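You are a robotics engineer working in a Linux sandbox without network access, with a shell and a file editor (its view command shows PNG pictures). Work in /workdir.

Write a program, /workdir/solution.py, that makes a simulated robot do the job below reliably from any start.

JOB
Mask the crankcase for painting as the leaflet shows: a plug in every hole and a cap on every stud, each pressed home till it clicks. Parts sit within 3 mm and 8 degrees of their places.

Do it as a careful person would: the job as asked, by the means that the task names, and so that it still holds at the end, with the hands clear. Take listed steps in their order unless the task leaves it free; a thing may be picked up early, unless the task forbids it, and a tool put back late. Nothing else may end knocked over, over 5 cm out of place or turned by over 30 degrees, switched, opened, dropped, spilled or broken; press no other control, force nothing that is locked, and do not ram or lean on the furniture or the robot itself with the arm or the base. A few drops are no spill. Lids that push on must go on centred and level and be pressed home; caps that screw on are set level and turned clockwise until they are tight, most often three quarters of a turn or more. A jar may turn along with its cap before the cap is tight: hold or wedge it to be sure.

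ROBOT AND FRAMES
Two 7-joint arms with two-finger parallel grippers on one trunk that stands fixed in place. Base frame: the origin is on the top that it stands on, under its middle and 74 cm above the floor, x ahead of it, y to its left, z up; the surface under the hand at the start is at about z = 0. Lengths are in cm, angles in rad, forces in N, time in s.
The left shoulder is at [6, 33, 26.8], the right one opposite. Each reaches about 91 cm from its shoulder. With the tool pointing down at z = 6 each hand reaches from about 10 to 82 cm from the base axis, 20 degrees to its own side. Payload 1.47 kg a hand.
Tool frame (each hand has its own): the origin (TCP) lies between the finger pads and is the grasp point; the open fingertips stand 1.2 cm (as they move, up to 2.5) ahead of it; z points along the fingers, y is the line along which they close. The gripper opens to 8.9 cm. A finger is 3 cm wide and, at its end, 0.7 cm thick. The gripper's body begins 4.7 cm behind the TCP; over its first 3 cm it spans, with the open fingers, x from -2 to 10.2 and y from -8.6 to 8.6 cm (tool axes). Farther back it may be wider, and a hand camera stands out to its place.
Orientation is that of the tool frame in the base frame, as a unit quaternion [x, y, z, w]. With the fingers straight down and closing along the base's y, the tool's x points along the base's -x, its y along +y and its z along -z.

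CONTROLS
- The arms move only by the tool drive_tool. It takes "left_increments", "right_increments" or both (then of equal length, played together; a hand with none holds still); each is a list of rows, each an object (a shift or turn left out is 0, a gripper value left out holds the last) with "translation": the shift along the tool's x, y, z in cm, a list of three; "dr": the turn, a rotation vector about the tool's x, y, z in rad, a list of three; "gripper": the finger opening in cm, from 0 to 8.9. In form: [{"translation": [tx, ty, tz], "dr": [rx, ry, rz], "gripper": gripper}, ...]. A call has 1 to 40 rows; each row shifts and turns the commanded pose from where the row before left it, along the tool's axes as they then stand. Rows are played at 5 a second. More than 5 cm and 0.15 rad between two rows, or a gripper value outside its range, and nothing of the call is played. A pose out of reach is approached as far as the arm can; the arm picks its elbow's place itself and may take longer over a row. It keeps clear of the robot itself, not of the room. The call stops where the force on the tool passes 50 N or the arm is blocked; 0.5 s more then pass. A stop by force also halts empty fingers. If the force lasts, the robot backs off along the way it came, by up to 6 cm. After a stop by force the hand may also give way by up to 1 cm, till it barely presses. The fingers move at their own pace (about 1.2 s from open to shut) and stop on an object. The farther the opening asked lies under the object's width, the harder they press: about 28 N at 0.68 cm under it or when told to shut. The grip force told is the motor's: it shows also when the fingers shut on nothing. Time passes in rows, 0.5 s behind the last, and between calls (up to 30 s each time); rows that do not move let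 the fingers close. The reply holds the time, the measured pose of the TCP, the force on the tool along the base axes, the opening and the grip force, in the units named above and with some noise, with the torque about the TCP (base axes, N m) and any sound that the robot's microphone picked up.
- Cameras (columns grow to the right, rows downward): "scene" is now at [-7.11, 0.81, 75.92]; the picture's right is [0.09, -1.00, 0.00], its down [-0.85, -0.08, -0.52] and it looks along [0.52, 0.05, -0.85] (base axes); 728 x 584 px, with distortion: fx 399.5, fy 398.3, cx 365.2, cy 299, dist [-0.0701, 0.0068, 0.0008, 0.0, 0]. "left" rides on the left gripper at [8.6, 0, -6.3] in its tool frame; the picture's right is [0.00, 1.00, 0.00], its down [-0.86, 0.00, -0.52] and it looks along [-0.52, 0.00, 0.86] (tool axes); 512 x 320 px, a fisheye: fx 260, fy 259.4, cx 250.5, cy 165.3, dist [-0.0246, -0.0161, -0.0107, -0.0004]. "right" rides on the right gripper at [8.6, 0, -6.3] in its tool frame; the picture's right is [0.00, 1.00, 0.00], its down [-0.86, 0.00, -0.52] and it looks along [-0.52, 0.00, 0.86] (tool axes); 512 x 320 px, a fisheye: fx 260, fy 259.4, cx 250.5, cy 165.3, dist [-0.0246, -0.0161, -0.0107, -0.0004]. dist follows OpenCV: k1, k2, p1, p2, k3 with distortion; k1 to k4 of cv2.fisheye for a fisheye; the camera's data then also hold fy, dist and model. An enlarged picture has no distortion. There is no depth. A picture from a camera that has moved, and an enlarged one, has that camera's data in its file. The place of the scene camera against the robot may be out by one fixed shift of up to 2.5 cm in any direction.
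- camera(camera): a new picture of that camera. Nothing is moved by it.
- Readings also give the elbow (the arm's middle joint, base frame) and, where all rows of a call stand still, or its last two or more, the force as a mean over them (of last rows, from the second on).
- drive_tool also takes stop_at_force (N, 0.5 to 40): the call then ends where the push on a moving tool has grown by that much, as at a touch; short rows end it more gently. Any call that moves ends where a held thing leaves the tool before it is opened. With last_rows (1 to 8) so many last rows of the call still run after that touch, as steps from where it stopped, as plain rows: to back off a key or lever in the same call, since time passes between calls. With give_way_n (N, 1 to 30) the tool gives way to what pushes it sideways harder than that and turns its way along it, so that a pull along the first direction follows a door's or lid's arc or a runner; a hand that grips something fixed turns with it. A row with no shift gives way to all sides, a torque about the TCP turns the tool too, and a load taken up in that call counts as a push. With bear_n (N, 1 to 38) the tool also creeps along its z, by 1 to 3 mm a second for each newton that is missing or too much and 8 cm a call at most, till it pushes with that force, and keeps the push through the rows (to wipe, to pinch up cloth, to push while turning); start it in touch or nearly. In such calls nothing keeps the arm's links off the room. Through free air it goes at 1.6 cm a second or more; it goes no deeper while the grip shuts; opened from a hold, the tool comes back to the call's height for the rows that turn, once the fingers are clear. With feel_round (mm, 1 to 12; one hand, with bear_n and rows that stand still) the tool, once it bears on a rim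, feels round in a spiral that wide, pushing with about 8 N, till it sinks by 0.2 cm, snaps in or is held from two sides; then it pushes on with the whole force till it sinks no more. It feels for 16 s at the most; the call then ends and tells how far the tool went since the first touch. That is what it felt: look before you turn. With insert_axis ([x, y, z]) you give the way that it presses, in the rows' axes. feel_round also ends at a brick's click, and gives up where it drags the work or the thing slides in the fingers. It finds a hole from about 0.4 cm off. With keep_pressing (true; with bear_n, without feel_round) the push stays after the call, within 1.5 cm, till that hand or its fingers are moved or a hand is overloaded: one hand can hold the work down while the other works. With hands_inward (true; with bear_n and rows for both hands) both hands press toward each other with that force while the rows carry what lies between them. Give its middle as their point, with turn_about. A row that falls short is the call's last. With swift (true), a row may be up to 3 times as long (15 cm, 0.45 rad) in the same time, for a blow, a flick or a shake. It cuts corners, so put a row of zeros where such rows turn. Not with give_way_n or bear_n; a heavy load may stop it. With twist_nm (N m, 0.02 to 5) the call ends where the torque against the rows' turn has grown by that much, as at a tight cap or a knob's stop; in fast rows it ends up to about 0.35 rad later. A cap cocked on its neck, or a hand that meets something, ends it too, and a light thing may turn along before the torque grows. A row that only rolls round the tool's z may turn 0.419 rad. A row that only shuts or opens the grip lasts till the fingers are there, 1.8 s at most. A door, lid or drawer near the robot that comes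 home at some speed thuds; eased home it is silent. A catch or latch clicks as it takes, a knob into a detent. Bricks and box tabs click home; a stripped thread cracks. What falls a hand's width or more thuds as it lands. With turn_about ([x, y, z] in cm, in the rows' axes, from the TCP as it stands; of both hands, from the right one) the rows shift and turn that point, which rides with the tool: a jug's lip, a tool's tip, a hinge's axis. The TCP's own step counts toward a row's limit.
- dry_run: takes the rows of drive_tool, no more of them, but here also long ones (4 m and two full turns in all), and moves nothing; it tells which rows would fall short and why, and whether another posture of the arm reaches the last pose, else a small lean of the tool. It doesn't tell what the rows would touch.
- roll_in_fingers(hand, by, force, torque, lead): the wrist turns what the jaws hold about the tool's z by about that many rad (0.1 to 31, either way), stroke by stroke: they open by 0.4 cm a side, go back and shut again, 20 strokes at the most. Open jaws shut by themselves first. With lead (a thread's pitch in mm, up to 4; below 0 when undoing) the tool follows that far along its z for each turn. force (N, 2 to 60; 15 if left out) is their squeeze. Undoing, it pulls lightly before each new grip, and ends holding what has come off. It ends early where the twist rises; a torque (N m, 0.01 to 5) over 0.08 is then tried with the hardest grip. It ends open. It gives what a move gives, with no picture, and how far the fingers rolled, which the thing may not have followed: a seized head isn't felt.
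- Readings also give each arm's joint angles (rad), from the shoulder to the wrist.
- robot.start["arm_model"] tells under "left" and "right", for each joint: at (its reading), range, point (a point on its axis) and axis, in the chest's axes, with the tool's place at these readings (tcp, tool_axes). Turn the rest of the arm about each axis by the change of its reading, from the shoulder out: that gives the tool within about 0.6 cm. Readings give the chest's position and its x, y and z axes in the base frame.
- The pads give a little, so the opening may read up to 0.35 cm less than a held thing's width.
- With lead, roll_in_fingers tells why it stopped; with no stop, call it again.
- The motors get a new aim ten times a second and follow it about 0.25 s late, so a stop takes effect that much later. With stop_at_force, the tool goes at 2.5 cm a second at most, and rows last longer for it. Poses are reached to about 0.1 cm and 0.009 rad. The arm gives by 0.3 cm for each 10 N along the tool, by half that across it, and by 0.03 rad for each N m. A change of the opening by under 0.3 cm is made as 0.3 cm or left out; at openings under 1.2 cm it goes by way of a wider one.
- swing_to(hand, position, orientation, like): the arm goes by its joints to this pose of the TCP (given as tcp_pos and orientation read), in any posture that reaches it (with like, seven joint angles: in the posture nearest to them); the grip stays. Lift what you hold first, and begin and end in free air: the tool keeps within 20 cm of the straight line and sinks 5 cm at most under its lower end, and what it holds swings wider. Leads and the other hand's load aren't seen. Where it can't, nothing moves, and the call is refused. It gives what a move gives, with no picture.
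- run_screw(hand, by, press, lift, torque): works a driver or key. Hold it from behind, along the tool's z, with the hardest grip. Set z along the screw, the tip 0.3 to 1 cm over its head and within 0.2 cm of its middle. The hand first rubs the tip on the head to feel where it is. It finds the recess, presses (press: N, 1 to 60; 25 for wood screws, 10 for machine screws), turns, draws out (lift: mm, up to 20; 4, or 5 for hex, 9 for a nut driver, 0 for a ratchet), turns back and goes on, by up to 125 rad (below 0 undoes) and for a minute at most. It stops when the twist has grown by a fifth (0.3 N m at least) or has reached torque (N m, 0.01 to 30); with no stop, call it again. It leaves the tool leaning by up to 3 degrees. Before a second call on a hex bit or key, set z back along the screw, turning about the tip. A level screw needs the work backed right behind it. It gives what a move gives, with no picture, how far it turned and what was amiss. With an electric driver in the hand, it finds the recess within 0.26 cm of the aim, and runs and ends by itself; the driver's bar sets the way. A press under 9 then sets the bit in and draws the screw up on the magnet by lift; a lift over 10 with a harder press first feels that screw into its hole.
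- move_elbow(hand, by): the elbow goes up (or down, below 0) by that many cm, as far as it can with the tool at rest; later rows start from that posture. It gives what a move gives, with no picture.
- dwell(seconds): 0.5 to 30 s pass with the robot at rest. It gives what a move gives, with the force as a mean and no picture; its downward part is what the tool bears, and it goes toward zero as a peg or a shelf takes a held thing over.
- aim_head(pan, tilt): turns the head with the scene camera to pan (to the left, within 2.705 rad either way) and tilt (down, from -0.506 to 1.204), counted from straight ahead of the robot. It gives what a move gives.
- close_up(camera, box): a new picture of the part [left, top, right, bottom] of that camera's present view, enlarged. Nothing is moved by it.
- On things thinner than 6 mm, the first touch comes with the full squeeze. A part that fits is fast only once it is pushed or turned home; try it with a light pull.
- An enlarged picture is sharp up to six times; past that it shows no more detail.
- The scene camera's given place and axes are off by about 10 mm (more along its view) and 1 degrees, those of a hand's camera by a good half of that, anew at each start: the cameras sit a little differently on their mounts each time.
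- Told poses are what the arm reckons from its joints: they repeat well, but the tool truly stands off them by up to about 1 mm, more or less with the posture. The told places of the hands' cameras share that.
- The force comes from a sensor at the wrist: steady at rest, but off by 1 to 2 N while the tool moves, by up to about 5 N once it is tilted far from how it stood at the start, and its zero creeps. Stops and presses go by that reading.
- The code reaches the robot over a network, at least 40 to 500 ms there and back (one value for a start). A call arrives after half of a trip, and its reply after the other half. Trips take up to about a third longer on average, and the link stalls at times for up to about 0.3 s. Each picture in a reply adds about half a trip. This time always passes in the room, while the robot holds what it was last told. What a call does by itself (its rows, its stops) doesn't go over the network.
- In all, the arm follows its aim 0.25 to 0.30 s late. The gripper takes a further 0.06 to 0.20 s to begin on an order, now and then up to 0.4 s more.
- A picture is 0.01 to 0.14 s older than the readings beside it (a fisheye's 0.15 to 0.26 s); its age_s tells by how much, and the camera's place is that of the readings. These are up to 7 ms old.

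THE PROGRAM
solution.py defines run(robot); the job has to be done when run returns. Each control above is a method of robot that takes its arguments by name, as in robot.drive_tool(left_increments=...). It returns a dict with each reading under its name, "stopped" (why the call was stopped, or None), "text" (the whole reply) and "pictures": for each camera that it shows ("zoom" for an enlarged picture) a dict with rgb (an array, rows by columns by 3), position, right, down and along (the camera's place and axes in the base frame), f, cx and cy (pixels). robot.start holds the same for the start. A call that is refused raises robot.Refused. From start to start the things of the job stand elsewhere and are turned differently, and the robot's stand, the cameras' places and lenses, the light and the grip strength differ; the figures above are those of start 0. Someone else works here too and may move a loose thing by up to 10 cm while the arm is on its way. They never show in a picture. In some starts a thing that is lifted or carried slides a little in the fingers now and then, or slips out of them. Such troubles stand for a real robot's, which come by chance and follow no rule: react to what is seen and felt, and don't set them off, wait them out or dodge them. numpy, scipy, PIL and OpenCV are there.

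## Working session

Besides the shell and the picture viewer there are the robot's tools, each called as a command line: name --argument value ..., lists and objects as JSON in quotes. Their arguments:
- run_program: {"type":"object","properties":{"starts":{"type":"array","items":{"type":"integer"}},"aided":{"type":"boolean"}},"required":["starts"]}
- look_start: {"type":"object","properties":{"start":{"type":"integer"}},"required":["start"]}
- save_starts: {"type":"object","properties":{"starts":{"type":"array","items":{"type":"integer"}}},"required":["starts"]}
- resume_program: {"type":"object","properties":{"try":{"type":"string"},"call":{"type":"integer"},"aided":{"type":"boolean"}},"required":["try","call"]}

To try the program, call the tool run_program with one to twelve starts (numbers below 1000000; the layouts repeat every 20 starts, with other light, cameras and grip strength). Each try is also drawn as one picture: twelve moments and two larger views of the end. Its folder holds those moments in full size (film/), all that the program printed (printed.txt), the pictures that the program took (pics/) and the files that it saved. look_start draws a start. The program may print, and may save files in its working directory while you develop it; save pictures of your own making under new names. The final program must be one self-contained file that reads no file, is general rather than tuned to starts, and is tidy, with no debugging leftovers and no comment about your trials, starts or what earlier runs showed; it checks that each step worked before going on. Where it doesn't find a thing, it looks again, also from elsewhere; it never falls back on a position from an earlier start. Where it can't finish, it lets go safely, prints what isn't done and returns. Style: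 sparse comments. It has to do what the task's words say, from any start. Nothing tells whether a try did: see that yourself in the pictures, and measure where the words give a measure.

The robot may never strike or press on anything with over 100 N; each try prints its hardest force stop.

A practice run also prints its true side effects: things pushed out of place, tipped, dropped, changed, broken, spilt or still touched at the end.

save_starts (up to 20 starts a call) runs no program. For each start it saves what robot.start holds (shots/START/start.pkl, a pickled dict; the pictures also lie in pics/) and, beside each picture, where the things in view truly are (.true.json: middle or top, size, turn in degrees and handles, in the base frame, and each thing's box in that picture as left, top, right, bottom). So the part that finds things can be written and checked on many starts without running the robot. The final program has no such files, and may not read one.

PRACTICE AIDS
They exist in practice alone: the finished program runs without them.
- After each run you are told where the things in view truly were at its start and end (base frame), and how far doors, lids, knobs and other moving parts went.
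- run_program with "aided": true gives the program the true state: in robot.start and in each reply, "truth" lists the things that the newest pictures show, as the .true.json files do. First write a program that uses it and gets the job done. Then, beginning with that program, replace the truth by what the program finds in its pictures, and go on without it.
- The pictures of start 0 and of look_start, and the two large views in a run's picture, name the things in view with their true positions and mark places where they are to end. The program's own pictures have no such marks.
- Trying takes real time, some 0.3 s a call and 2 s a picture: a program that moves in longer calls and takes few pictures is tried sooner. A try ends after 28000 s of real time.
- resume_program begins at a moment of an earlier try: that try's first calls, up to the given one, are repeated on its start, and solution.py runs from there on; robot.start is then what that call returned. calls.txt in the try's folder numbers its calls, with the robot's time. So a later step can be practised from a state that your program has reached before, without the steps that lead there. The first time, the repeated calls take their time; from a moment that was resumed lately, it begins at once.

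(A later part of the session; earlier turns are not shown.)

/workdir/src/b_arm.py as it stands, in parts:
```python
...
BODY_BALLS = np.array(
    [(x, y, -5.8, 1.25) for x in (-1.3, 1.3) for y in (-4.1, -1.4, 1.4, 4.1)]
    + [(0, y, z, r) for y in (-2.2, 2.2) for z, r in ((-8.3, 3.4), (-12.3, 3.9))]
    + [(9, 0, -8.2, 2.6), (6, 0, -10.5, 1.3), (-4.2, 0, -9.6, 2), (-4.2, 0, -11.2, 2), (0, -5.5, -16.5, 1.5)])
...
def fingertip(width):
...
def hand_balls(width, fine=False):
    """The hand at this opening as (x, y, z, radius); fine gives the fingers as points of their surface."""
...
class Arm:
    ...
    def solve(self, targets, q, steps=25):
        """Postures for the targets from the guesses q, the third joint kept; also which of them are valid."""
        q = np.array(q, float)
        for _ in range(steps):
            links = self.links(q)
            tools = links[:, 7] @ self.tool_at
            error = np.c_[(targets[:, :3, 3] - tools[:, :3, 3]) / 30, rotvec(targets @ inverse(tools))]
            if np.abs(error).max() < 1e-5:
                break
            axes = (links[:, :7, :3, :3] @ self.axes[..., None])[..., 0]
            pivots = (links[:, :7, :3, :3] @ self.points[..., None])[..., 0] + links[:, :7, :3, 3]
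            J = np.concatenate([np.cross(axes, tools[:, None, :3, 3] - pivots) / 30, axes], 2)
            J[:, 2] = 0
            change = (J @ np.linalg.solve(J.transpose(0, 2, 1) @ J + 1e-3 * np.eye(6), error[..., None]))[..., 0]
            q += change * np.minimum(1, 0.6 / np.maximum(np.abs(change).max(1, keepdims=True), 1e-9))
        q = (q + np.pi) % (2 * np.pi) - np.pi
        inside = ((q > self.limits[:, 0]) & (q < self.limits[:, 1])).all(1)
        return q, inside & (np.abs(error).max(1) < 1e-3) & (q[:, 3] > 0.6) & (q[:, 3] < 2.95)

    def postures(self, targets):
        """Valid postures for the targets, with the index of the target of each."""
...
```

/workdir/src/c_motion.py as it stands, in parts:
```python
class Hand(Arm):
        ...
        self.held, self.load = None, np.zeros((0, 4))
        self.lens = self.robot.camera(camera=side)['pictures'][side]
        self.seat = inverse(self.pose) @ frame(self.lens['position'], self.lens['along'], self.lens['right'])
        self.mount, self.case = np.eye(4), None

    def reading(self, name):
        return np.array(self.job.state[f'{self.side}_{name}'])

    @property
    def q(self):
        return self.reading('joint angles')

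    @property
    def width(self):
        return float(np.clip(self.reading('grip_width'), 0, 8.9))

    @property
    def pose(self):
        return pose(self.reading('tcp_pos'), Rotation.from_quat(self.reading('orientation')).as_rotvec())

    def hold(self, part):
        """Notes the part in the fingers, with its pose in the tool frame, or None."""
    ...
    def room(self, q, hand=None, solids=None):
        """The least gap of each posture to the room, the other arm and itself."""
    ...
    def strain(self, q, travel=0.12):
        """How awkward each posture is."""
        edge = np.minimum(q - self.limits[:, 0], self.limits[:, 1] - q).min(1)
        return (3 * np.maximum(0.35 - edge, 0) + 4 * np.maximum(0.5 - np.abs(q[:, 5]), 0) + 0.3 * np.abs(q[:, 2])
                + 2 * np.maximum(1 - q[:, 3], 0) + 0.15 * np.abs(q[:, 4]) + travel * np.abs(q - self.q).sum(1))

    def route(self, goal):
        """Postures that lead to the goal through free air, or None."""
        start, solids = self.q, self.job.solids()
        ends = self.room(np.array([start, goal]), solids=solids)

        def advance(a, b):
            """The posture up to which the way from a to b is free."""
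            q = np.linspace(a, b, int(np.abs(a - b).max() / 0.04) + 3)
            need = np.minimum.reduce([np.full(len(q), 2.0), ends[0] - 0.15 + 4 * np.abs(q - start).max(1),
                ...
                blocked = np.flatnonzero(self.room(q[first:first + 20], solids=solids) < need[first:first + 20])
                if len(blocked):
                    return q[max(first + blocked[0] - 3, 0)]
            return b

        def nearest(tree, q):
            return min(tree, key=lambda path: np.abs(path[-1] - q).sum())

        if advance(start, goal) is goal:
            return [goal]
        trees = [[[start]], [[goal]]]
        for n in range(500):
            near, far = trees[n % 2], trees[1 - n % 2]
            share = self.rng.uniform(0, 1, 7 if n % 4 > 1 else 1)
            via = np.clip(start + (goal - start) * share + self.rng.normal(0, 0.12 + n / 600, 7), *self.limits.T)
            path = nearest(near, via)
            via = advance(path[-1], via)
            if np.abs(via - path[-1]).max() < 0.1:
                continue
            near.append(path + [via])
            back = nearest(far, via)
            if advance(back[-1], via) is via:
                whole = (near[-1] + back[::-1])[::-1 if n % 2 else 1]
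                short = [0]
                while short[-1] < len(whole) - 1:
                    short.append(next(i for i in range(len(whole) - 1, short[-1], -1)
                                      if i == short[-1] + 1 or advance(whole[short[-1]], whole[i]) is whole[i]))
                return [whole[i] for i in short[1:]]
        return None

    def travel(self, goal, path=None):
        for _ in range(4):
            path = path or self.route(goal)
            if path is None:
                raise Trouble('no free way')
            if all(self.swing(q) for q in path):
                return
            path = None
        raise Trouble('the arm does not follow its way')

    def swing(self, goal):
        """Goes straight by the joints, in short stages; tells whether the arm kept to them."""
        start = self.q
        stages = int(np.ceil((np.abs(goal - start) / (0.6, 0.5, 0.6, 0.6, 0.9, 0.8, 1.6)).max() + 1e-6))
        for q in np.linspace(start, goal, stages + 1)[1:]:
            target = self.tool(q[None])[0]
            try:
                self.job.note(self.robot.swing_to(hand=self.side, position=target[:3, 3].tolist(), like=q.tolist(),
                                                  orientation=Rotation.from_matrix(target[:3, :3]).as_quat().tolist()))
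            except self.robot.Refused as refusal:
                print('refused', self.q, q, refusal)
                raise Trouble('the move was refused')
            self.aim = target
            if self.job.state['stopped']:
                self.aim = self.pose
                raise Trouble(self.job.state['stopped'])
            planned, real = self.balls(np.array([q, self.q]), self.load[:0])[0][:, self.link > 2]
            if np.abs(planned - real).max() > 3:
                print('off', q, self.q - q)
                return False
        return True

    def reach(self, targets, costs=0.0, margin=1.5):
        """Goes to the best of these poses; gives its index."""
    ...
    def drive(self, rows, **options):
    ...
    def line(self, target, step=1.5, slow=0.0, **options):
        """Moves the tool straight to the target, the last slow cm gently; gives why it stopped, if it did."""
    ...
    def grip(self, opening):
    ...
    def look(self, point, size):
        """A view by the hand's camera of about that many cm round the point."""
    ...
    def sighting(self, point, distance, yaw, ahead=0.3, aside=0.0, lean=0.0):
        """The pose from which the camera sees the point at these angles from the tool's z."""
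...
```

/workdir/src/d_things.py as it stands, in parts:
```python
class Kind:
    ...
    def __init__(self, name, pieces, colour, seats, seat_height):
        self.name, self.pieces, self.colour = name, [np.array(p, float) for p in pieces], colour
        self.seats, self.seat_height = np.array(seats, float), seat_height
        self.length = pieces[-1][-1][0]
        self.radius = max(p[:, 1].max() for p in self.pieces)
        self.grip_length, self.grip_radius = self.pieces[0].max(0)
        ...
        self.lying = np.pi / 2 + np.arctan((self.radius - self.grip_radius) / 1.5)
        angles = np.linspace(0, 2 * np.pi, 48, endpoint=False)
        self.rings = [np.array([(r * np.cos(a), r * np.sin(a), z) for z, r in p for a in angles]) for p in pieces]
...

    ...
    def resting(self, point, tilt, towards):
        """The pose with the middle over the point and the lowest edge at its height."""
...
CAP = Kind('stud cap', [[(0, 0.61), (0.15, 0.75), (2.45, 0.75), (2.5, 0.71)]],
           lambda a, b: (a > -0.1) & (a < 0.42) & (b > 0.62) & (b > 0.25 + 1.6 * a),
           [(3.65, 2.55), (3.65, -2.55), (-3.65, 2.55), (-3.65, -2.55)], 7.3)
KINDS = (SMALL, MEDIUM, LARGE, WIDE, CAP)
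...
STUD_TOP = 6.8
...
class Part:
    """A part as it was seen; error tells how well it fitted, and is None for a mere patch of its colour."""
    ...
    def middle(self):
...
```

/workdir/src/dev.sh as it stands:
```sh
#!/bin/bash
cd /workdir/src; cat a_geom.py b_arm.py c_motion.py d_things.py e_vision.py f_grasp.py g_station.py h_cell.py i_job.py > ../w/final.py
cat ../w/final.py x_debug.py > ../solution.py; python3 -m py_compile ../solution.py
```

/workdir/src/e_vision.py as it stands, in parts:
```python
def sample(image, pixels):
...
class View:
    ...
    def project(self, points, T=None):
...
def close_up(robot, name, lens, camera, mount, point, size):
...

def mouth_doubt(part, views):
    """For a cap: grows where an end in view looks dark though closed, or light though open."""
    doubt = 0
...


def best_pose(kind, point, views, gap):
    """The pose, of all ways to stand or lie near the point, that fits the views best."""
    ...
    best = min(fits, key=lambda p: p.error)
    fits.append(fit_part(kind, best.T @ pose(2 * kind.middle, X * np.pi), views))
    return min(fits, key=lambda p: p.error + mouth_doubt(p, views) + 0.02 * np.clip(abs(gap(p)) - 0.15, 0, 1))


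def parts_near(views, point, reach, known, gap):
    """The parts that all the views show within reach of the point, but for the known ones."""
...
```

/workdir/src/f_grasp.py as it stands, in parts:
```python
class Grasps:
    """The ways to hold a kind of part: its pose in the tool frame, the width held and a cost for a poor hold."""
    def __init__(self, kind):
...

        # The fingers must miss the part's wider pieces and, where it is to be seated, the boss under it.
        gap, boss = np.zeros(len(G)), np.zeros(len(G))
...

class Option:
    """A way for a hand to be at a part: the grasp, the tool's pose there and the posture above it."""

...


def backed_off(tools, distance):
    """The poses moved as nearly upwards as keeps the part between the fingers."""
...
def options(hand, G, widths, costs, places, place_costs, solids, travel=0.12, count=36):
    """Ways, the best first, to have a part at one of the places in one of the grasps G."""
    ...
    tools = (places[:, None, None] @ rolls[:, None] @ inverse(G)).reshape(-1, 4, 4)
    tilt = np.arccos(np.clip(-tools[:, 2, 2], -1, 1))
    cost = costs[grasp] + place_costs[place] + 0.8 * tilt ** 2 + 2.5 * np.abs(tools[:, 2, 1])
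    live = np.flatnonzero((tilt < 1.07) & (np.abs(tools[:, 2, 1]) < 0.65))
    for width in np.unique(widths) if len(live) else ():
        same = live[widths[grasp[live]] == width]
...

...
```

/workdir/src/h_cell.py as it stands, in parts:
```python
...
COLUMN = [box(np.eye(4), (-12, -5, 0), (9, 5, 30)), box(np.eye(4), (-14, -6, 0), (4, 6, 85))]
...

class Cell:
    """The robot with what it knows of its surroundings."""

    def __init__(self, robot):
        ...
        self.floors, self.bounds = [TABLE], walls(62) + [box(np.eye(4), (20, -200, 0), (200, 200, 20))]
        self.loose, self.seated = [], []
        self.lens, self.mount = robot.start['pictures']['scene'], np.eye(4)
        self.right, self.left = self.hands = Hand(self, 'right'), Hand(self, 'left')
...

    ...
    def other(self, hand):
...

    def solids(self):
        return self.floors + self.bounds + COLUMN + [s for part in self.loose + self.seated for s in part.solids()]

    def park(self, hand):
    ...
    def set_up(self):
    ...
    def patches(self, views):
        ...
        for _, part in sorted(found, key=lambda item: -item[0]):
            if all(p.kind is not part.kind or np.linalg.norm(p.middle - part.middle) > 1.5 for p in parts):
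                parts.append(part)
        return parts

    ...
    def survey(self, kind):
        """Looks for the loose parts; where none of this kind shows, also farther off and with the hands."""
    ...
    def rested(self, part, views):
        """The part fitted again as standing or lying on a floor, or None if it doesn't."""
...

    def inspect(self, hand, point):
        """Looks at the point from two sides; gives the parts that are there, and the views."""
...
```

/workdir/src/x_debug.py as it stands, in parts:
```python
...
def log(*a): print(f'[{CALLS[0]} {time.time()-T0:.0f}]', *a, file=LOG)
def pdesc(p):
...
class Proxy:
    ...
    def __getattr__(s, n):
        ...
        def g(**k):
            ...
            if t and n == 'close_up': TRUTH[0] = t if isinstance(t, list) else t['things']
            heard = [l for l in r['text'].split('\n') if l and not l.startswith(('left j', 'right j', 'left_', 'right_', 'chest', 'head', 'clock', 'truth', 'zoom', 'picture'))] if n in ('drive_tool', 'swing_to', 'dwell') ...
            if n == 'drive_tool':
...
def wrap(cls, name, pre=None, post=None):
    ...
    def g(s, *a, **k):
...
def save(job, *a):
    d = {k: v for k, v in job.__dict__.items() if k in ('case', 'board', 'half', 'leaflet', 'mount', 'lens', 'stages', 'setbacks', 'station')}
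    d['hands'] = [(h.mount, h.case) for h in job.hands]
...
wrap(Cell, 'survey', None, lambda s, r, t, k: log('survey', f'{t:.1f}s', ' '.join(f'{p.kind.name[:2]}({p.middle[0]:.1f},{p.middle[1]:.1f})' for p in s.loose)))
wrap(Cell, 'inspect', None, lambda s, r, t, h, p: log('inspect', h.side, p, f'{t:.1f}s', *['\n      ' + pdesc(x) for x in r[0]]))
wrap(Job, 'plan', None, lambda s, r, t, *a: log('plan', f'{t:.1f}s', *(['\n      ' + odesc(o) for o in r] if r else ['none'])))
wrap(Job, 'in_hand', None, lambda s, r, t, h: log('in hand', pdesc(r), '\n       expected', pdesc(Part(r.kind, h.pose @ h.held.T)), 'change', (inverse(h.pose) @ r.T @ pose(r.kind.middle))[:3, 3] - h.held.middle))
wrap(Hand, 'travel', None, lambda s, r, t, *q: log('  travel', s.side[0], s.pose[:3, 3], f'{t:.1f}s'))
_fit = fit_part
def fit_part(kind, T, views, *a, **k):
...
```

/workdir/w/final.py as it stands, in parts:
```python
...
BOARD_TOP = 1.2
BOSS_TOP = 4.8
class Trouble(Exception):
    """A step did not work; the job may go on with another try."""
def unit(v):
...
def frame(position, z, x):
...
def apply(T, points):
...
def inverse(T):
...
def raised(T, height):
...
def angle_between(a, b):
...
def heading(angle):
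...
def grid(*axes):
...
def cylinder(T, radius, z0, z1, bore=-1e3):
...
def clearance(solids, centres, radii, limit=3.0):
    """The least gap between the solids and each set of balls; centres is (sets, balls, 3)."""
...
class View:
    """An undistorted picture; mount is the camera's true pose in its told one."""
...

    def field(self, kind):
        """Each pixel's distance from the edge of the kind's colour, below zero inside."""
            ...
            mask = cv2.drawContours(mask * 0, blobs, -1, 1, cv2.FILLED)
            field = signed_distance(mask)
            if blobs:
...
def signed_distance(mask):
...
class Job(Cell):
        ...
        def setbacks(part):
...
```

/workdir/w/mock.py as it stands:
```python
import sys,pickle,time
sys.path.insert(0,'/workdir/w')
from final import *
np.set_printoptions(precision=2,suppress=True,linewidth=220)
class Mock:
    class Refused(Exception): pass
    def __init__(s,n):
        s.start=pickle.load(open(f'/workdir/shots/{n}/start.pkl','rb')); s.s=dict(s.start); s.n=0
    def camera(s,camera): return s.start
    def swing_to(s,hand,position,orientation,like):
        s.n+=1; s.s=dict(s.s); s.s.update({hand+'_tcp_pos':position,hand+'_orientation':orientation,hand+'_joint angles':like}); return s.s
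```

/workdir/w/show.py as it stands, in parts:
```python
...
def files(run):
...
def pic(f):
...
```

View /workdir/w/m.png

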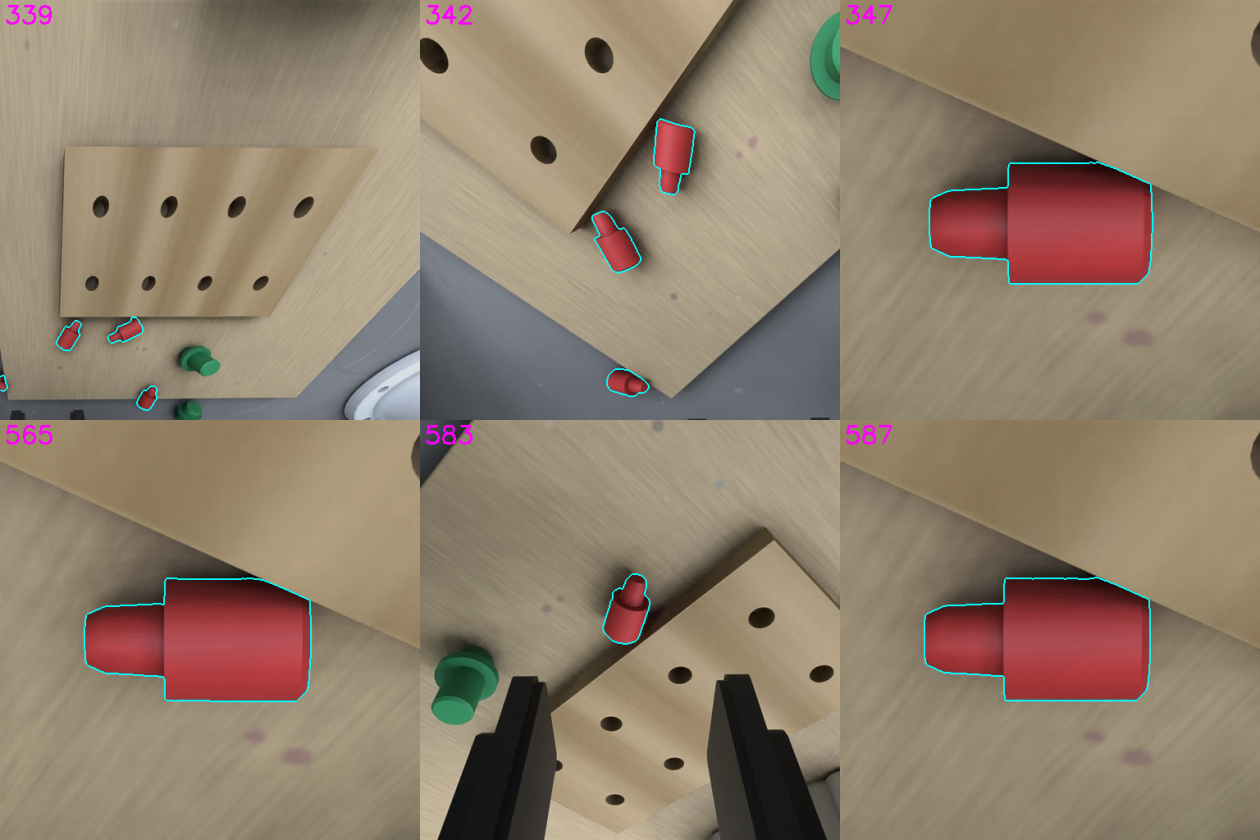

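```bash
cd /workdir/src; python3 - <<'E'
s=open('e_vision.py').read()
a=s.index("    def field(self, kind):"); b=s.index("            field = signed_distance(mask)")
s=s[:a]+'''    def mask(self, kind):
        """Where the kind's colour is, with the paler pixels that no edge parts from it."""
        a, b = self.ratios
        sure = cv2.erode(kind.colour(a, b).astype(np.uint8), np.ones((3, 3)), iterations=2)
        maybe = cv2.dilate((kind.colour(a, b) | kind.colour(1.4 * a, 1.4 * b)).astype(np.uint8), np.ones((3, 3)))
        marks = np.where(sure, 2, (maybe == 0) | (signed_distance(sure) > 60)).astype(np.int32)
        hues = np.dstack([80 * a + 110, 80 * b + 110, 15 * np.log(self.grey + 4)]).clip(0, 255).astype(np.uint8)
        marks = cv2.watershed(cv2.copyMakeBorder(hues, 1, 1, 1, 1, cv2.BORDER_REPLICATE), np.pad(marks, 1))
        return (marks[1:-1, 1:-1] == 2).astype(np.uint8)

    def field(self, kind):
        """Each pixel's distance from the edge of the kind's colour, below zero inside."""
        if kind not in self.fields:
            mask = self.mask(kind)
            blobs = [c for c in cv2.findContours(mask, cv2.RETR_EXTERNAL, cv2.CHAIN_APPROX_NONE)[0] if len(c) > 12]
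            mask = cv2.drawContours(mask * 0, blobs, -1, 1, cv2.FILLED)
'''+s[b:]
open('e_vision.py','w').write(s)
E
./dev.sh; cd ../w; python3 show.py 015_start0 4 380 3 617- 617 622 637- 637 671 675 684; cp m.png m2.png; python3 - <<'E'
from show import *
from final import *
F=files('015_start0')
v=View(pic(F[634]),np.eye(4)); a,b=v.ratios
for x,y in ((170,200),(225,270),(245,175),(225,215),(100,400),(100,245),(100,100)): print(x,y,v.rgb[y,x],a[y,x].round(2),b[y,x].round(2))
E
```

```text
170 200 [254. 154.  72.] 0.48 0.72
225 270 [254. 161.  78.] 0.44 0.7
245 175 [255. 174.  86.] 0.38 0.68
225 215 [214.  96.  34.] 0.78 0.98
100 400 [208. 175. 139.] 0.17 0.23
100 245 [140. 110.  81.] 0.23 0.3
100 100 [187. 179. 179.] 0.05 -0.0
```

View /workdir/w/m2.png

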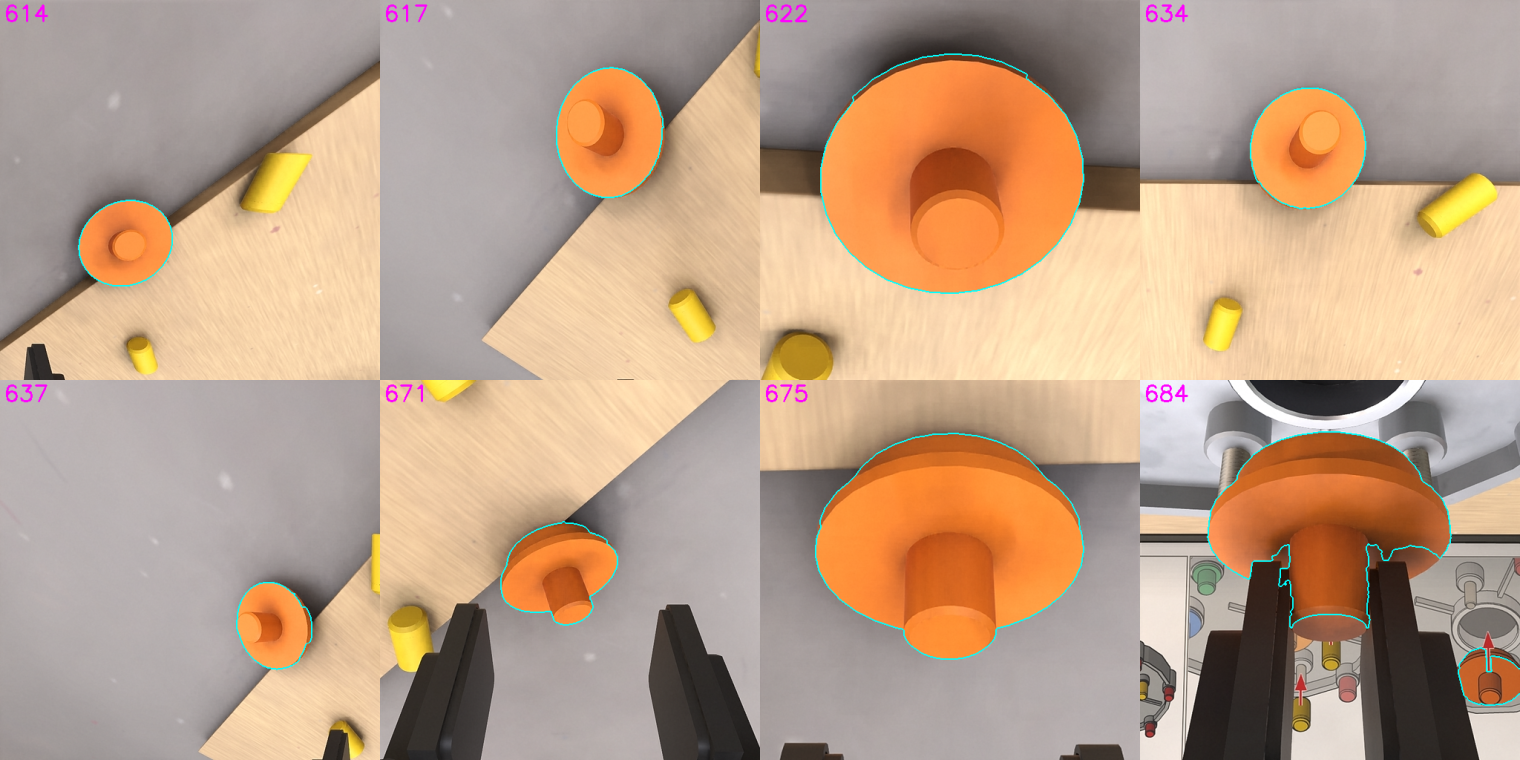

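```bash
cd /workdir/src; python3 - <<'E'
s=open('e_vision.py').read()
a=s.index("def mouth_doubt("); b=s.index("def best_pose(")
s=s[:a]+'''def end_on(part, eyes):
    """From -1 where the eye looks at the part's top to 1 where it looks at the other end."""
    return unit(eyes - part.middle) @ part.T[:3, 2]


def right_way_round(cap, view):
    """The cap, turned end for end if the end in view is hollow where it should be closed, or the reverse."""
    mouth = end_on(cap, view.T[:3, 3]) > 0
    circle = np.array([heading(a) for a in np.arange(24) * np.pi / 12])
    inner, rim = (np.median(sample(view.grey, view.project(apply(cap.T, r * circle + Z * CAP.length * mouth))))
                  for r in (0.2, 0.57))
    return cap if (inner < 0.82 * rim) == mouth else Part(CAP, cap.reversed, cap.error)


'''+s[b:]
s=s.replace("fits.append(fit_part(kind, best.T @ pose(2 * kind.middle, X * np.pi), views))","fits.append(fit_part(kind, best.reversed, views))")
s=s.replace("p.error + mouth_doubt(p, views) + ","p.error + ")
open('e_vision.py','w').write(s)

s=open('d_things.py').read()
s=s.replace('''    def solids(self):
        if self.error''','''    @property
    def reversed(self):
        return self.T @ pose(2 * self.kind.middle, X * np.pi)

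    def solids(self):
        if self.error''')
s=s.replace('''        angles = np.linspace(0, 2 * np.pi, 48''','''        # The tilts at which it may be set down, with their costs: a flanged plug falls back on its foot.
        self.rests = [(0, 0), (0.45, 0.8), (0.85, 2), (self.lying, 6)] if len(pieces) > 2 else [(self.lying, 0)]
        angles = np.linspace(0, 2 * np.pi, 48''')
open('d_things.py','w').write(s)

s=open('b_arm.py').read()
s=s.replace("(q[:, 3] > 0.6) & (q[:, 3] < 2.95)","(q[:, 3] > 0.6) & (q[:, 3] < 2.95) & (q[:, 5] > 0.2)")
open('b_arm.py','w').write(s)

s=open('c_motion.py').read()
s=s.replace("4 * np.maximum(0.5 - np.abs(q[:, 5]), 0)","4 * np.maximum(0.5 - q[:, 5], 0)")
s=s.replace("def route(self, goal):","def route(self, goal, direct=True):").replace("        if advance(start, goal) is goal:","        if direct and advance(start, goal) is goal:")
s=s.replace("""            path = nearest(near, via)
""","""            via[5] = max(via[5], 0.4)
            path = nearest(near, via)
""")
s=s.replace("""                short = [0]
""","""                short = [0] if direct else [0, 1]
""")
s=s.replace("""        for _ in range(4):
            path = path or self.route(goal)
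""","""        for attempt in range(5):
            path = path or self.route(goal, attempt < 2)
""")
s=s.replace("""            except self.robot.Refused as refusal:
                print('refused', self.q, q, refusal)
                raise Trouble('the move was refused')
""","""            except self.robot.Refused:
                return False
""").replace("                print('off', q, self.q - q)\n","")
open('c_motion.py','w').write(s)

s=open('f_grasp.py').read()
a=s.index("        # The fingers must miss"); b=s.index("class Option:")
s=s[:a]+'''        # The fingers must miss the part's wider pieces, and the boss or the board that it is brought to.
        gap, boss, rest = np.zeros(len(G)), np.zeros(len(G)), np.full(len(G), np.inf)
        under = kind.seat_height - BOSS_TOP
        for w in np.unique(width):
            same, hand = width == w, hand_balls(w + 0.1, True)
            points = apply(inverse(G[same]), hand[:, :3])
            wider = [s for s, p in zip(kind.solids(np.eye(4)), kind.pieces) if p[:, 1].max() > w / 2 + 0.01]
            gap[same] = clearance(wider if w != kind.length else [], points, hand[:, 3])
            boss[same] = clearance([cylinder(np.eye(4), 1, under, 9), cylinder(np.eye(4), 50, under + 1.5, 9)], points, hand[:, 3])
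            for tilt, extra in kind.rests:
                for roll in np.arange(4) * np.pi / 2:
                    T = kind.resting(np.zeros(3), tilt, X) @ pose(turn=Z * roll)
                    free = (apply(T, points)[..., 2] - hand[:, 3]).min(1) > 0.1
                    rest[same] = np.minimum(rest[same], np.where(free, extra + leaning(T @ inverse(G[same])), np.inf))
        keep = gap > 0.05
        self.G, self.width, self.cost = G[keep], width[keep], (cost + 3 * np.maximum(0.25 - gap, 0))[keep]
        self.to_seat, self.to_rest = np.where(seats & (boss > 0.12), 0, np.inf)[keep], rest[keep]


'''+s[b:]
s='''def leaning(tools):
    """The cost of these poses of the tool for not pointing straight down."""
    tilt, askew = np.arccos(np.clip(-tools[:, 2, 2], -1, 1)), np.abs(tools[:, 2, 1])
    return np.where((tilt < 1.07) & (askew < 0.65), 0.8 * tilt ** 2 + 2.5 * askew, np.inf)


'''+s
s=s.replace('''    tilt = np.arccos(np.clip(-tools[:, 2, 2], -1, 1))
    cost = costs[grasp] + place_costs[place] + 0.8 * tilt ** 2 + 2.5 * np.abs(tools[:, 2, 1])
    live = np.flatnonzero((tilt < 1.07) & (np.abs(tools[:, 2, 1]) < 0.65))
''','''    cost = costs[grasp] + place_costs[place] + leaning(tools)
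    live = np.flatnonzero(np.isfinite(cost))
''')
open('f_grasp.py','w').write(s)

s=open('h_cell.py').read()
a=s.index("    def inspect(self")
s=s[:a]+'''    def choose_view(self, hand, point, size, poses, costs):
        """Looks at the point from the best of these poses, and not past something that hides it."""
        eyes = (poses @ hand.seat)[:, :3, 3]
        sights = point + unit(eyes - point)[:, None] * np.arange(1.5, 9, 0.5)[:, None]
        hidden = 3 * np.maximum(1 - clearance(self.floors + self.bounds, sights, np.zeros(15)), 0)
        hand.reach(poses, costs(eyes) + hidden + self.rng.uniform(0, 0.3, len(poses)))
        return hand.look(point, size)

    def inspect(self, hand, kind, point):
        """Looks at the point from two sides; gives the part of that kind which lies there."""
        self.park(self.other(hand))
        rays = (0.3, -0.42), (0.3, 0), (0.3, 0.42), (0.05, 0.2), (0.05, -0.2), (0.55, 0)
        poses = np.array([hand.sighting(point, 17, yaw, *ray) for yaw in np.arange(8) * np.pi / 4 for ray in rays])
        views = []

        def alike(eyes):
            return sum(5 * np.maximum(0.7 - angle_between(eyes - point, v.T[:3, 3] - point), 0) for v in views)

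        for _ in range(2):
            views.append(self.choose_view(hand, point, 13, poses, alike))
        parts = parts_near(views, point, 5, self.seated, self.gap)
        if all(p.kind is not kind for p in parts):
            self.blanks.append(point)
        parts = [self.rested(p, views) or p for p in parts if p.error < 0.07]
        self.loose = parts + [p for p in self.loose if np.linalg.norm((p.middle - point)[:2]) > 2
                              and all(q.kind is not p.kind or np.linalg.norm(q.middle - p.middle) > 2 for q in parts)]
        parts = [p for p in parts if p.kind is kind and p.error < 0.045]
        if not parts:
            raise Trouble('it is not where it seemed to be')
        part = min(parts, key=lambda p: np.linalg.norm(p.middle - point))
        if kind is CAP:
            part.T = self.find_mouth(hand, part, views)
        return part

    def find_mouth(self, hand, cap, views):
        """The cap's pose with its mouth the right way round, from a look at one of its ends."""
        view = max(views, key=lambda v: abs(end_on(cap, v.T[:3, 3])))
        if abs(end_on(cap, view.T[:3, 3])) < 0.6:
            yaws = np.arctan2(cap.T[1, 2], cap.T[0, 2]) + np.array([0, 0.4, -0.4, 3.14, 2.74, 3.54])
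            poses = np.array([hand.sighting(cap.middle, 16, yaw, 0.55, lean=lean) for yaw in yaws for lean in (0, -0.25)])
            view = self.choose_view(hand, cap.middle, 6, poses, lambda eyes: -4 * np.abs(end_on(cap, eyes)))
        seen = fit_part(CAP, cap.T, [view], (1, 1, 0, 0, 0, 1))
        if seen.error > 0.045:
            raise Trouble('its end is not to be seen')
        return cap.T if right_way_round(seen, view) is seen else cap.reversed


'''
s=s.replace("        self.loose, self.seated = [], []\n","        self.loose, self.seated, self.blanks = [], [], []\n")
s=s.replace("""            if all(p.kind is not part.kind or np.linalg.norm(p.middle - part.middle) > 1.5 for p in parts):
""","""            if (all(p.kind is not part.kind or np.linalg.norm(p.middle - part.middle) > 1.5 for p in parts)
                    and count_near(self.blanks, part.middle, 1) < 3):
""")
s=s.replace('''class Cell:''','''def count_near(points, point, reach):
    return sum(np.linalg.norm(point - p, axis=-1) < reach for p in points)


class Cell:''')
open('h_cell.py','w').write(s)
E
cat > i_job.py <<'E'
class Job(Cell):
    def __init__(self, robot):
        super().__init__(robot)
        self.grasps = {kind: Grasps(kind) for kind in KINDS}
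        self.open_seats = {kind: list(kind.seats) for kind in KINDS}
        self.setbacks = []
        self.stages = self.origin = None

    def mask(self):
        for kind in KINDS:
            failures = 0
            while self.open_seats[kind]:
                try:
                    self.fill_one(kind)
                    failures = 0
                except Trouble as trouble:
                    print(f'{kind.name}: {trouble}')
                    failures += 1
                    self.put_back()
                    if failures >= 12:
                        raise

    def fill_one(self, kind):
        """Brings one part of this kind to a seat, by way of a free place on the board if need be."""
        self.survey(kind)
        point = min((p.middle for p in self.loose if p.kind is kind),
                    key=lambda middle: count_near(self.setbacks, middle, 2) + middle[1] / 200)
        hand = self.left if point[1] > (14, 14, 0, 25)[count_near(self.setbacks, point, 2) % 4] else self.right
        grasps = self.grasps[kind]
        for _ in range(4):
            self.setbacks.append(point)
            part = self.inspect(hand, kind, point)
            seats = np.array([hand.case @ frame((*seat, kind.seat_height), -Z, X) for seat in self.open_seats[kind]])
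            plan = self.plan(hand, part, grasps.to_seat, seats, np.zeros(len(seats)))
            if plan:
                self.pick(hand, part, plan[0])
                self.insert(hand, plan[1])
                return self.setbacks.pop()
            plan = self.plan(hand, part, grasps.to_rest, *self.resting_places(hand, part))
            if not plan:
                raise Trouble('there is no way to take it')
            self.pick(hand, part, plan[0])
            point, hand = self.lay_down(hand, plan[1]), self.right
            self.setbacks.pop()
        raise Trouble('it does not lie as it should')

    def plan(self, hand, part, extra, places, place_costs):
        """The best way to take the part and, in the same grasp, to have it at one of the places; or None."""
        grasps, ids = self.grasps[part.kind], np.flatnonzero(np.isfinite(extra))
        self.loose.remove(part)
        solids = self.solids()
        T = frame(part.T[:3, 3], part.T[:3, 2], Z + 0.01 * X)
        costs = grasps.cost + extra + self.rng.uniform(0, 0.7, len(extra)) * (count_near(self.setbacks, part.middle, 2) > 1)
        puts, plans = {}, []
        for pick in options(hand, grasps.G[ids], grasps.width[ids], costs[ids], T[None], np.zeros(1), solids):
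            n = ids[[pick.grasp]]
            if pick.grasp not in puts and len(puts) < (3 if plans else 8):
                puts[pick.grasp] = options(hand, grasps.G[n], grasps.width[n], -extra[n], places, place_costs, solids, 0)
            plans += [(pick, put) for put in puts.get(pick.grasp, [])]
        self.loose.append(part)
        return min(plans, key=lambda p: p[0].cost + p[1].cost + 0.15 * np.abs(p[0].q - p[1].q).sum(), default=None)

    def resting_places(self, hand, part):
        """Poses on the free board from which the right hand can take the part well, and their costs."""
        if self.stages is None:
            spots = apply(self.board, grid(*(np.arange(5 - h, h - 4, 4.5) for h in self.half), [BOARD_TOP]))
            spots = spots[(clearance(self.floors[2:], spots[:, None], np.zeros(1), 6) > 4) & (spots[:, 1] < 12)]
            rows = grid(range(len(spots)), np.arange(12) * np.pi / 6)
            tools = np.array([frame(spots[int(n)] + 1.7 * Z, -Z, heading(a)) @ pose(turn=Y * 0.92) for n, a in rows])
            q, index = self.right.postures(tools)
            gaps = self.right.room(q, BODY_BALLS, self.floors + self.bounds + COLUMN)
            costs = np.full(len(rows), np.inf)
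            np.minimum.at(costs, index[gaps > 1.2], (self.right.strain(q, 0) + 0.6 * (3 - gaps))[gaps > 1.2])
            self.stages = spots[rows[:, 0].astype(int)], rows[:, 1], tools, costs
        spots, angles, tools, costs = self.stages
        kind = part.kind
        things = [s for p in self.loose + self.seated if p is not part for s in p.solids()]
        gaps = np.minimum(clearance(things + self.floors[2:], spots[:, None] + Z, np.zeros(1), 6) - kind.radius - 1.5,
                          clearance(things, apply(tools, BODY_BALLS[:, :3]), BODY_BALLS[:, 3]))
        costs = (costs + 0.5 * np.maximum(3 - gaps, 0) + 0.015 * np.linalg.norm(spots - part.middle, axis=1)
                 + 0.2 * np.maximum(np.linalg.norm((spots - hand.points[0])[:, :2], axis=1) - 55, 0)
                 + count_near(self.setbacks, spots, 3))
        best = [i for i in np.argsort(costs) if gaps[i] > 1.2 and np.isfinite(costs[i])][:24]
        if not best:
            raise Trouble('the board has no free place')
        return (np.array([kind.resting(spots[i], tilt, heading(angles[i])) for i in best for tilt, _ in kind.rests]),
                np.array([costs[i] + extra for i in best for _, extra in kind.rests]))

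    def pick(self, hand, part, way):
        kind = part.kind
        hand.grip(way.opening)
        hand.travel(way.q)
        seen = fit_part(kind, part.T, [hand.look(part.middle, 4 + kind.radius)], (1, 1, 0, 0, 0, 1))
        if seen.error > 0.05 or np.linalg.norm(seen.middle - part.middle) > 0.6:
            raise Trouble('it has been moved')
        change = seen.T @ inverse(part.T) if 0.3 < part.tilt < np.pi - 0.3 else pose(seen.middle - part.middle)
        tool = way.tool = change @ way.tool
        if not hand.line(backed_off(tool, 2), stop_at_force=8):
            hand.line(tool, slow=0.6, stop_at_force=5)
        if np.linalg.norm(hand.pose[:3, 3] - tool[:3, 3]) < 0.3:
            hand.grip(0)
        if not -0.5 < hand.width - way.width < 0.2:
            self.release(hand, way.opening)
            raise Trouble('the fingers did not get it')
        G = inverse(hand.pose) @ tool @ way.G
        G[1, 3] = way.G[1, 3]
        hand.hold(Part(kind, G))
        self.loose.remove(part)
        self.origin = way
        self.carry(hand, hand.line, raised(backed_off(tool, 2), 2.5))

    @staticmethod
    def carry(hand, move, goal):
        width = hand.width
        try:
            stopped = move(goal)
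        finally:
            if hand.width < 0.4:
                hand.hold(None)
        if stopped or abs(hand.width - width) > 0.45:
            raise Trouble('it slipped in the fingers')

    def lay_down(self, hand, way):
        """Sets the held part down; gives where it is."""
        self.carry(hand, hand.travel, way.q)
        if not hand.line(backed_off(way.tool, 1), stop_at_force=4):
            hand.line(raised(way.tool, -0.15), slow=1.2, stop_at_force=3)
        part = Part(hand.held.kind, hand.pose @ hand.held.T)
        self.release(hand, way.opening)
        self.loose.append(part)
        return part.middle

    @staticmethod
    def release(hand, opening):
        hand.hold(None)
        hand.grip(opening)
        hand.aim = hand.pose
        hand.line(backed_off(hand.aim, 2))
        hand.line(raised(hand.aim, 2.5))

    def insert(self, hand, way):
        kind = hand.held.kind
        self.carry(hand, hand.travel, way.q)
        home = way.tool @ way.G
        tool = home @ inverse(hand.held.T)
        entry = (STUD_TOP if kind is CAP else BOSS_TOP) - kind.seat_height + kind.length
        snaps = self.snaps

        def entered():
            return self.snaps > snaps or hand.pose[2, 3] - tool[2, 3] < entry - 0.4

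        if not hand.line(raised(tool, entry + 0.4), stop_at_force=6):
            hand.line(raised(tool, -0.2), slow=entry + 0.6, stop_at_force=6)
        if not entered():
            hand.drive([{}] * 4, bear_n=10, feel_round=4, insert_axis=(-hand.pose[2, :3]).tolist())
        if not entered() or hand.width < 0.4:
            self.carry(hand, hand.line, raised(tool, 4.5))
            raise Trouble('it does not find its seat')
        clicked = self.snaps > snaps or self.push(hand, 26)
        self.release(hand, way.opening)
        part = Part(kind, home, 0)
        self.loose.append(part)
        if not clicked and not self.press(hand, part):
            raise Trouble('it does not click home')
        self.loose.remove(part)
        self.seated.append(part)
        self.open_seats[kind].pop(way.place)

    def push(self, hand, most):
        """Pushes down step by step; tells whether the part clicked home before the force was reached."""
        snaps, rest, top = self.snaps, min(hand.reading('ft_force')[2], 2), hand.pose[2, 3]
        for step in [0.5] + [0.25] * 10:
            hand.line(raised(hand.aim, -step), step=0.25)
            if self.snaps > snaps or hand.reading('ft_force')[2] - rest > most or hand.pose[2, 3] < top - 0.9:
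                break
        return self.snaps > snaps

    def press(self, hand, part):
        """Presses on the part's top with the shut fingertips; tells whether it is home."""
        hand.grip(0)
        poses = [frame(part.T[:3, 3] + Z * (fingertip(0) + 3), -Z, heading(yaw)) for yaw in np.arange(12) * np.pi / 6]
        above = poses[hand.reach(poses)]
        snaps = self.snaps
        hand.line(above)
        touched = hand.line(raised(above, -3.3), slow=1, stop_at_force=5)
        home = self.snaps > snaps or touched and self.push(hand, 38)
        home = home or hand.reading('ft_force')[2] > 34 and abs(above[2, 3] - 3 - hand.pose[2, 3]) < 0.25
        hand.line(above)
        hand.grip(3)
        return home

    def put_back(self):
        """Returns a part that is still held to where it was taken."""
        for hand in self.hands:
            try:
                if hand.held:
                    self.lay_down(hand, self.origin)
            except Trouble:
                hand.line(raised(hand.pose, -15), stop_at_force=3)
                self.release(hand, self.origin.opening)
            if hand.width < 1.8:
                hand.grip(3)


def run(robot):
    job = Job(robot)
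    try:
        job.set_up()
        job.mask()
    except Trouble as trouble:
        print(f'Stopped: {trouble}')
    for hand in job.hands:
        job.park(hand)
E
python3 - <<'E'
s=open('/workdir/src/x_debug.py').read()
a=s.index("wrap(Cell, 'inspect'"); b=s.index("wrap(Job, 'plan'")
s=s[:a]+"wrap(Cell, 'inspect', None, lambda s, r, t, h, k, p: log('inspect', h.side, p, f'{t:.1f}s', pdesc(r), *['\\n      ' + pdesc(x) for x in s.loose if x.error is not None and x is not r]))\n"+s[b:]
a=s.index("wrap(Job, 'in_hand'"); b=s.index("wrap(Hand, 'travel'")
s=s[:a]+'''_carry = Job.carry
def carry(hand, move, goal):
    _carry(hand, move, goal)
    if TRUTH[0] and np.ndim(goal) == 1:
        T = hand.pose @ hand.held.T
        close_up(hand.robot, hand.side, hand.lens, hand.pose @ hand.seat, hand.mount, apply(T, hand.held.kind.middle), 6)
        log('HELD', pdesc(Part(hand.held.kind, T)))
Job.carry = staticmethod(carry)
_rw = right_way_round
def right_way_round(cap, view):
    r = _rw(cap, view); mouth = end_on(cap, view.T[:3, 3]) > 0
    circle = np.array([heading(a) for a in np.arange(24) * np.pi / 12])
    i, o = (np.median(sample(view.grey, view.project(apply(cap.T, r * circle + Z * CAP.length * mouth)))) for r in (0.2, 0.57))
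    log(f'MOUTH end_on {end_on(cap, view.T[:3, 3]):.2f} ratio {i/o:.2f} flipped {r is not cap}'); return r
'''+s[b:]
s=s.replace("l and not l.startswith(('left j'","l and not l.startswith(('stopped in', 'left j'")
s=s.replace("'setbacks', 'station')","'setbacks', 'blanks')")
open('/workdir/src/x_debug.py','w').write(s)
E
./dev.sh; cd ../w; cat > t8.py <<'E'
from mock import *
for k in KINDS:
    t=time.time(); g=Grasps(k); print(k.name,len(g.G),np.isfinite(g.to_seat).sum(),np.histogram(g.to_rest.clip(0,20),[0,1,2,3,4,6,19,21])[0],time.time()-t)
E
python3 t8.py
```

```text
small plug 1860 501 [ 252    0    0    0    0    0 1608] 0.19437789916992188
medium plug 1624 512 [910  80 180   0   0 244 210] 0.5242919921875
large plug 1525 435 [859  91 181   0   0 281 113] 0.5377798080444336
wide plug 1475 401 [845 101 174   0   0 313  42] 0.5325462818145752
stud cap 2804 1164 [ 431    0    0    0    0    0 2373] 0.2906968593597412
```

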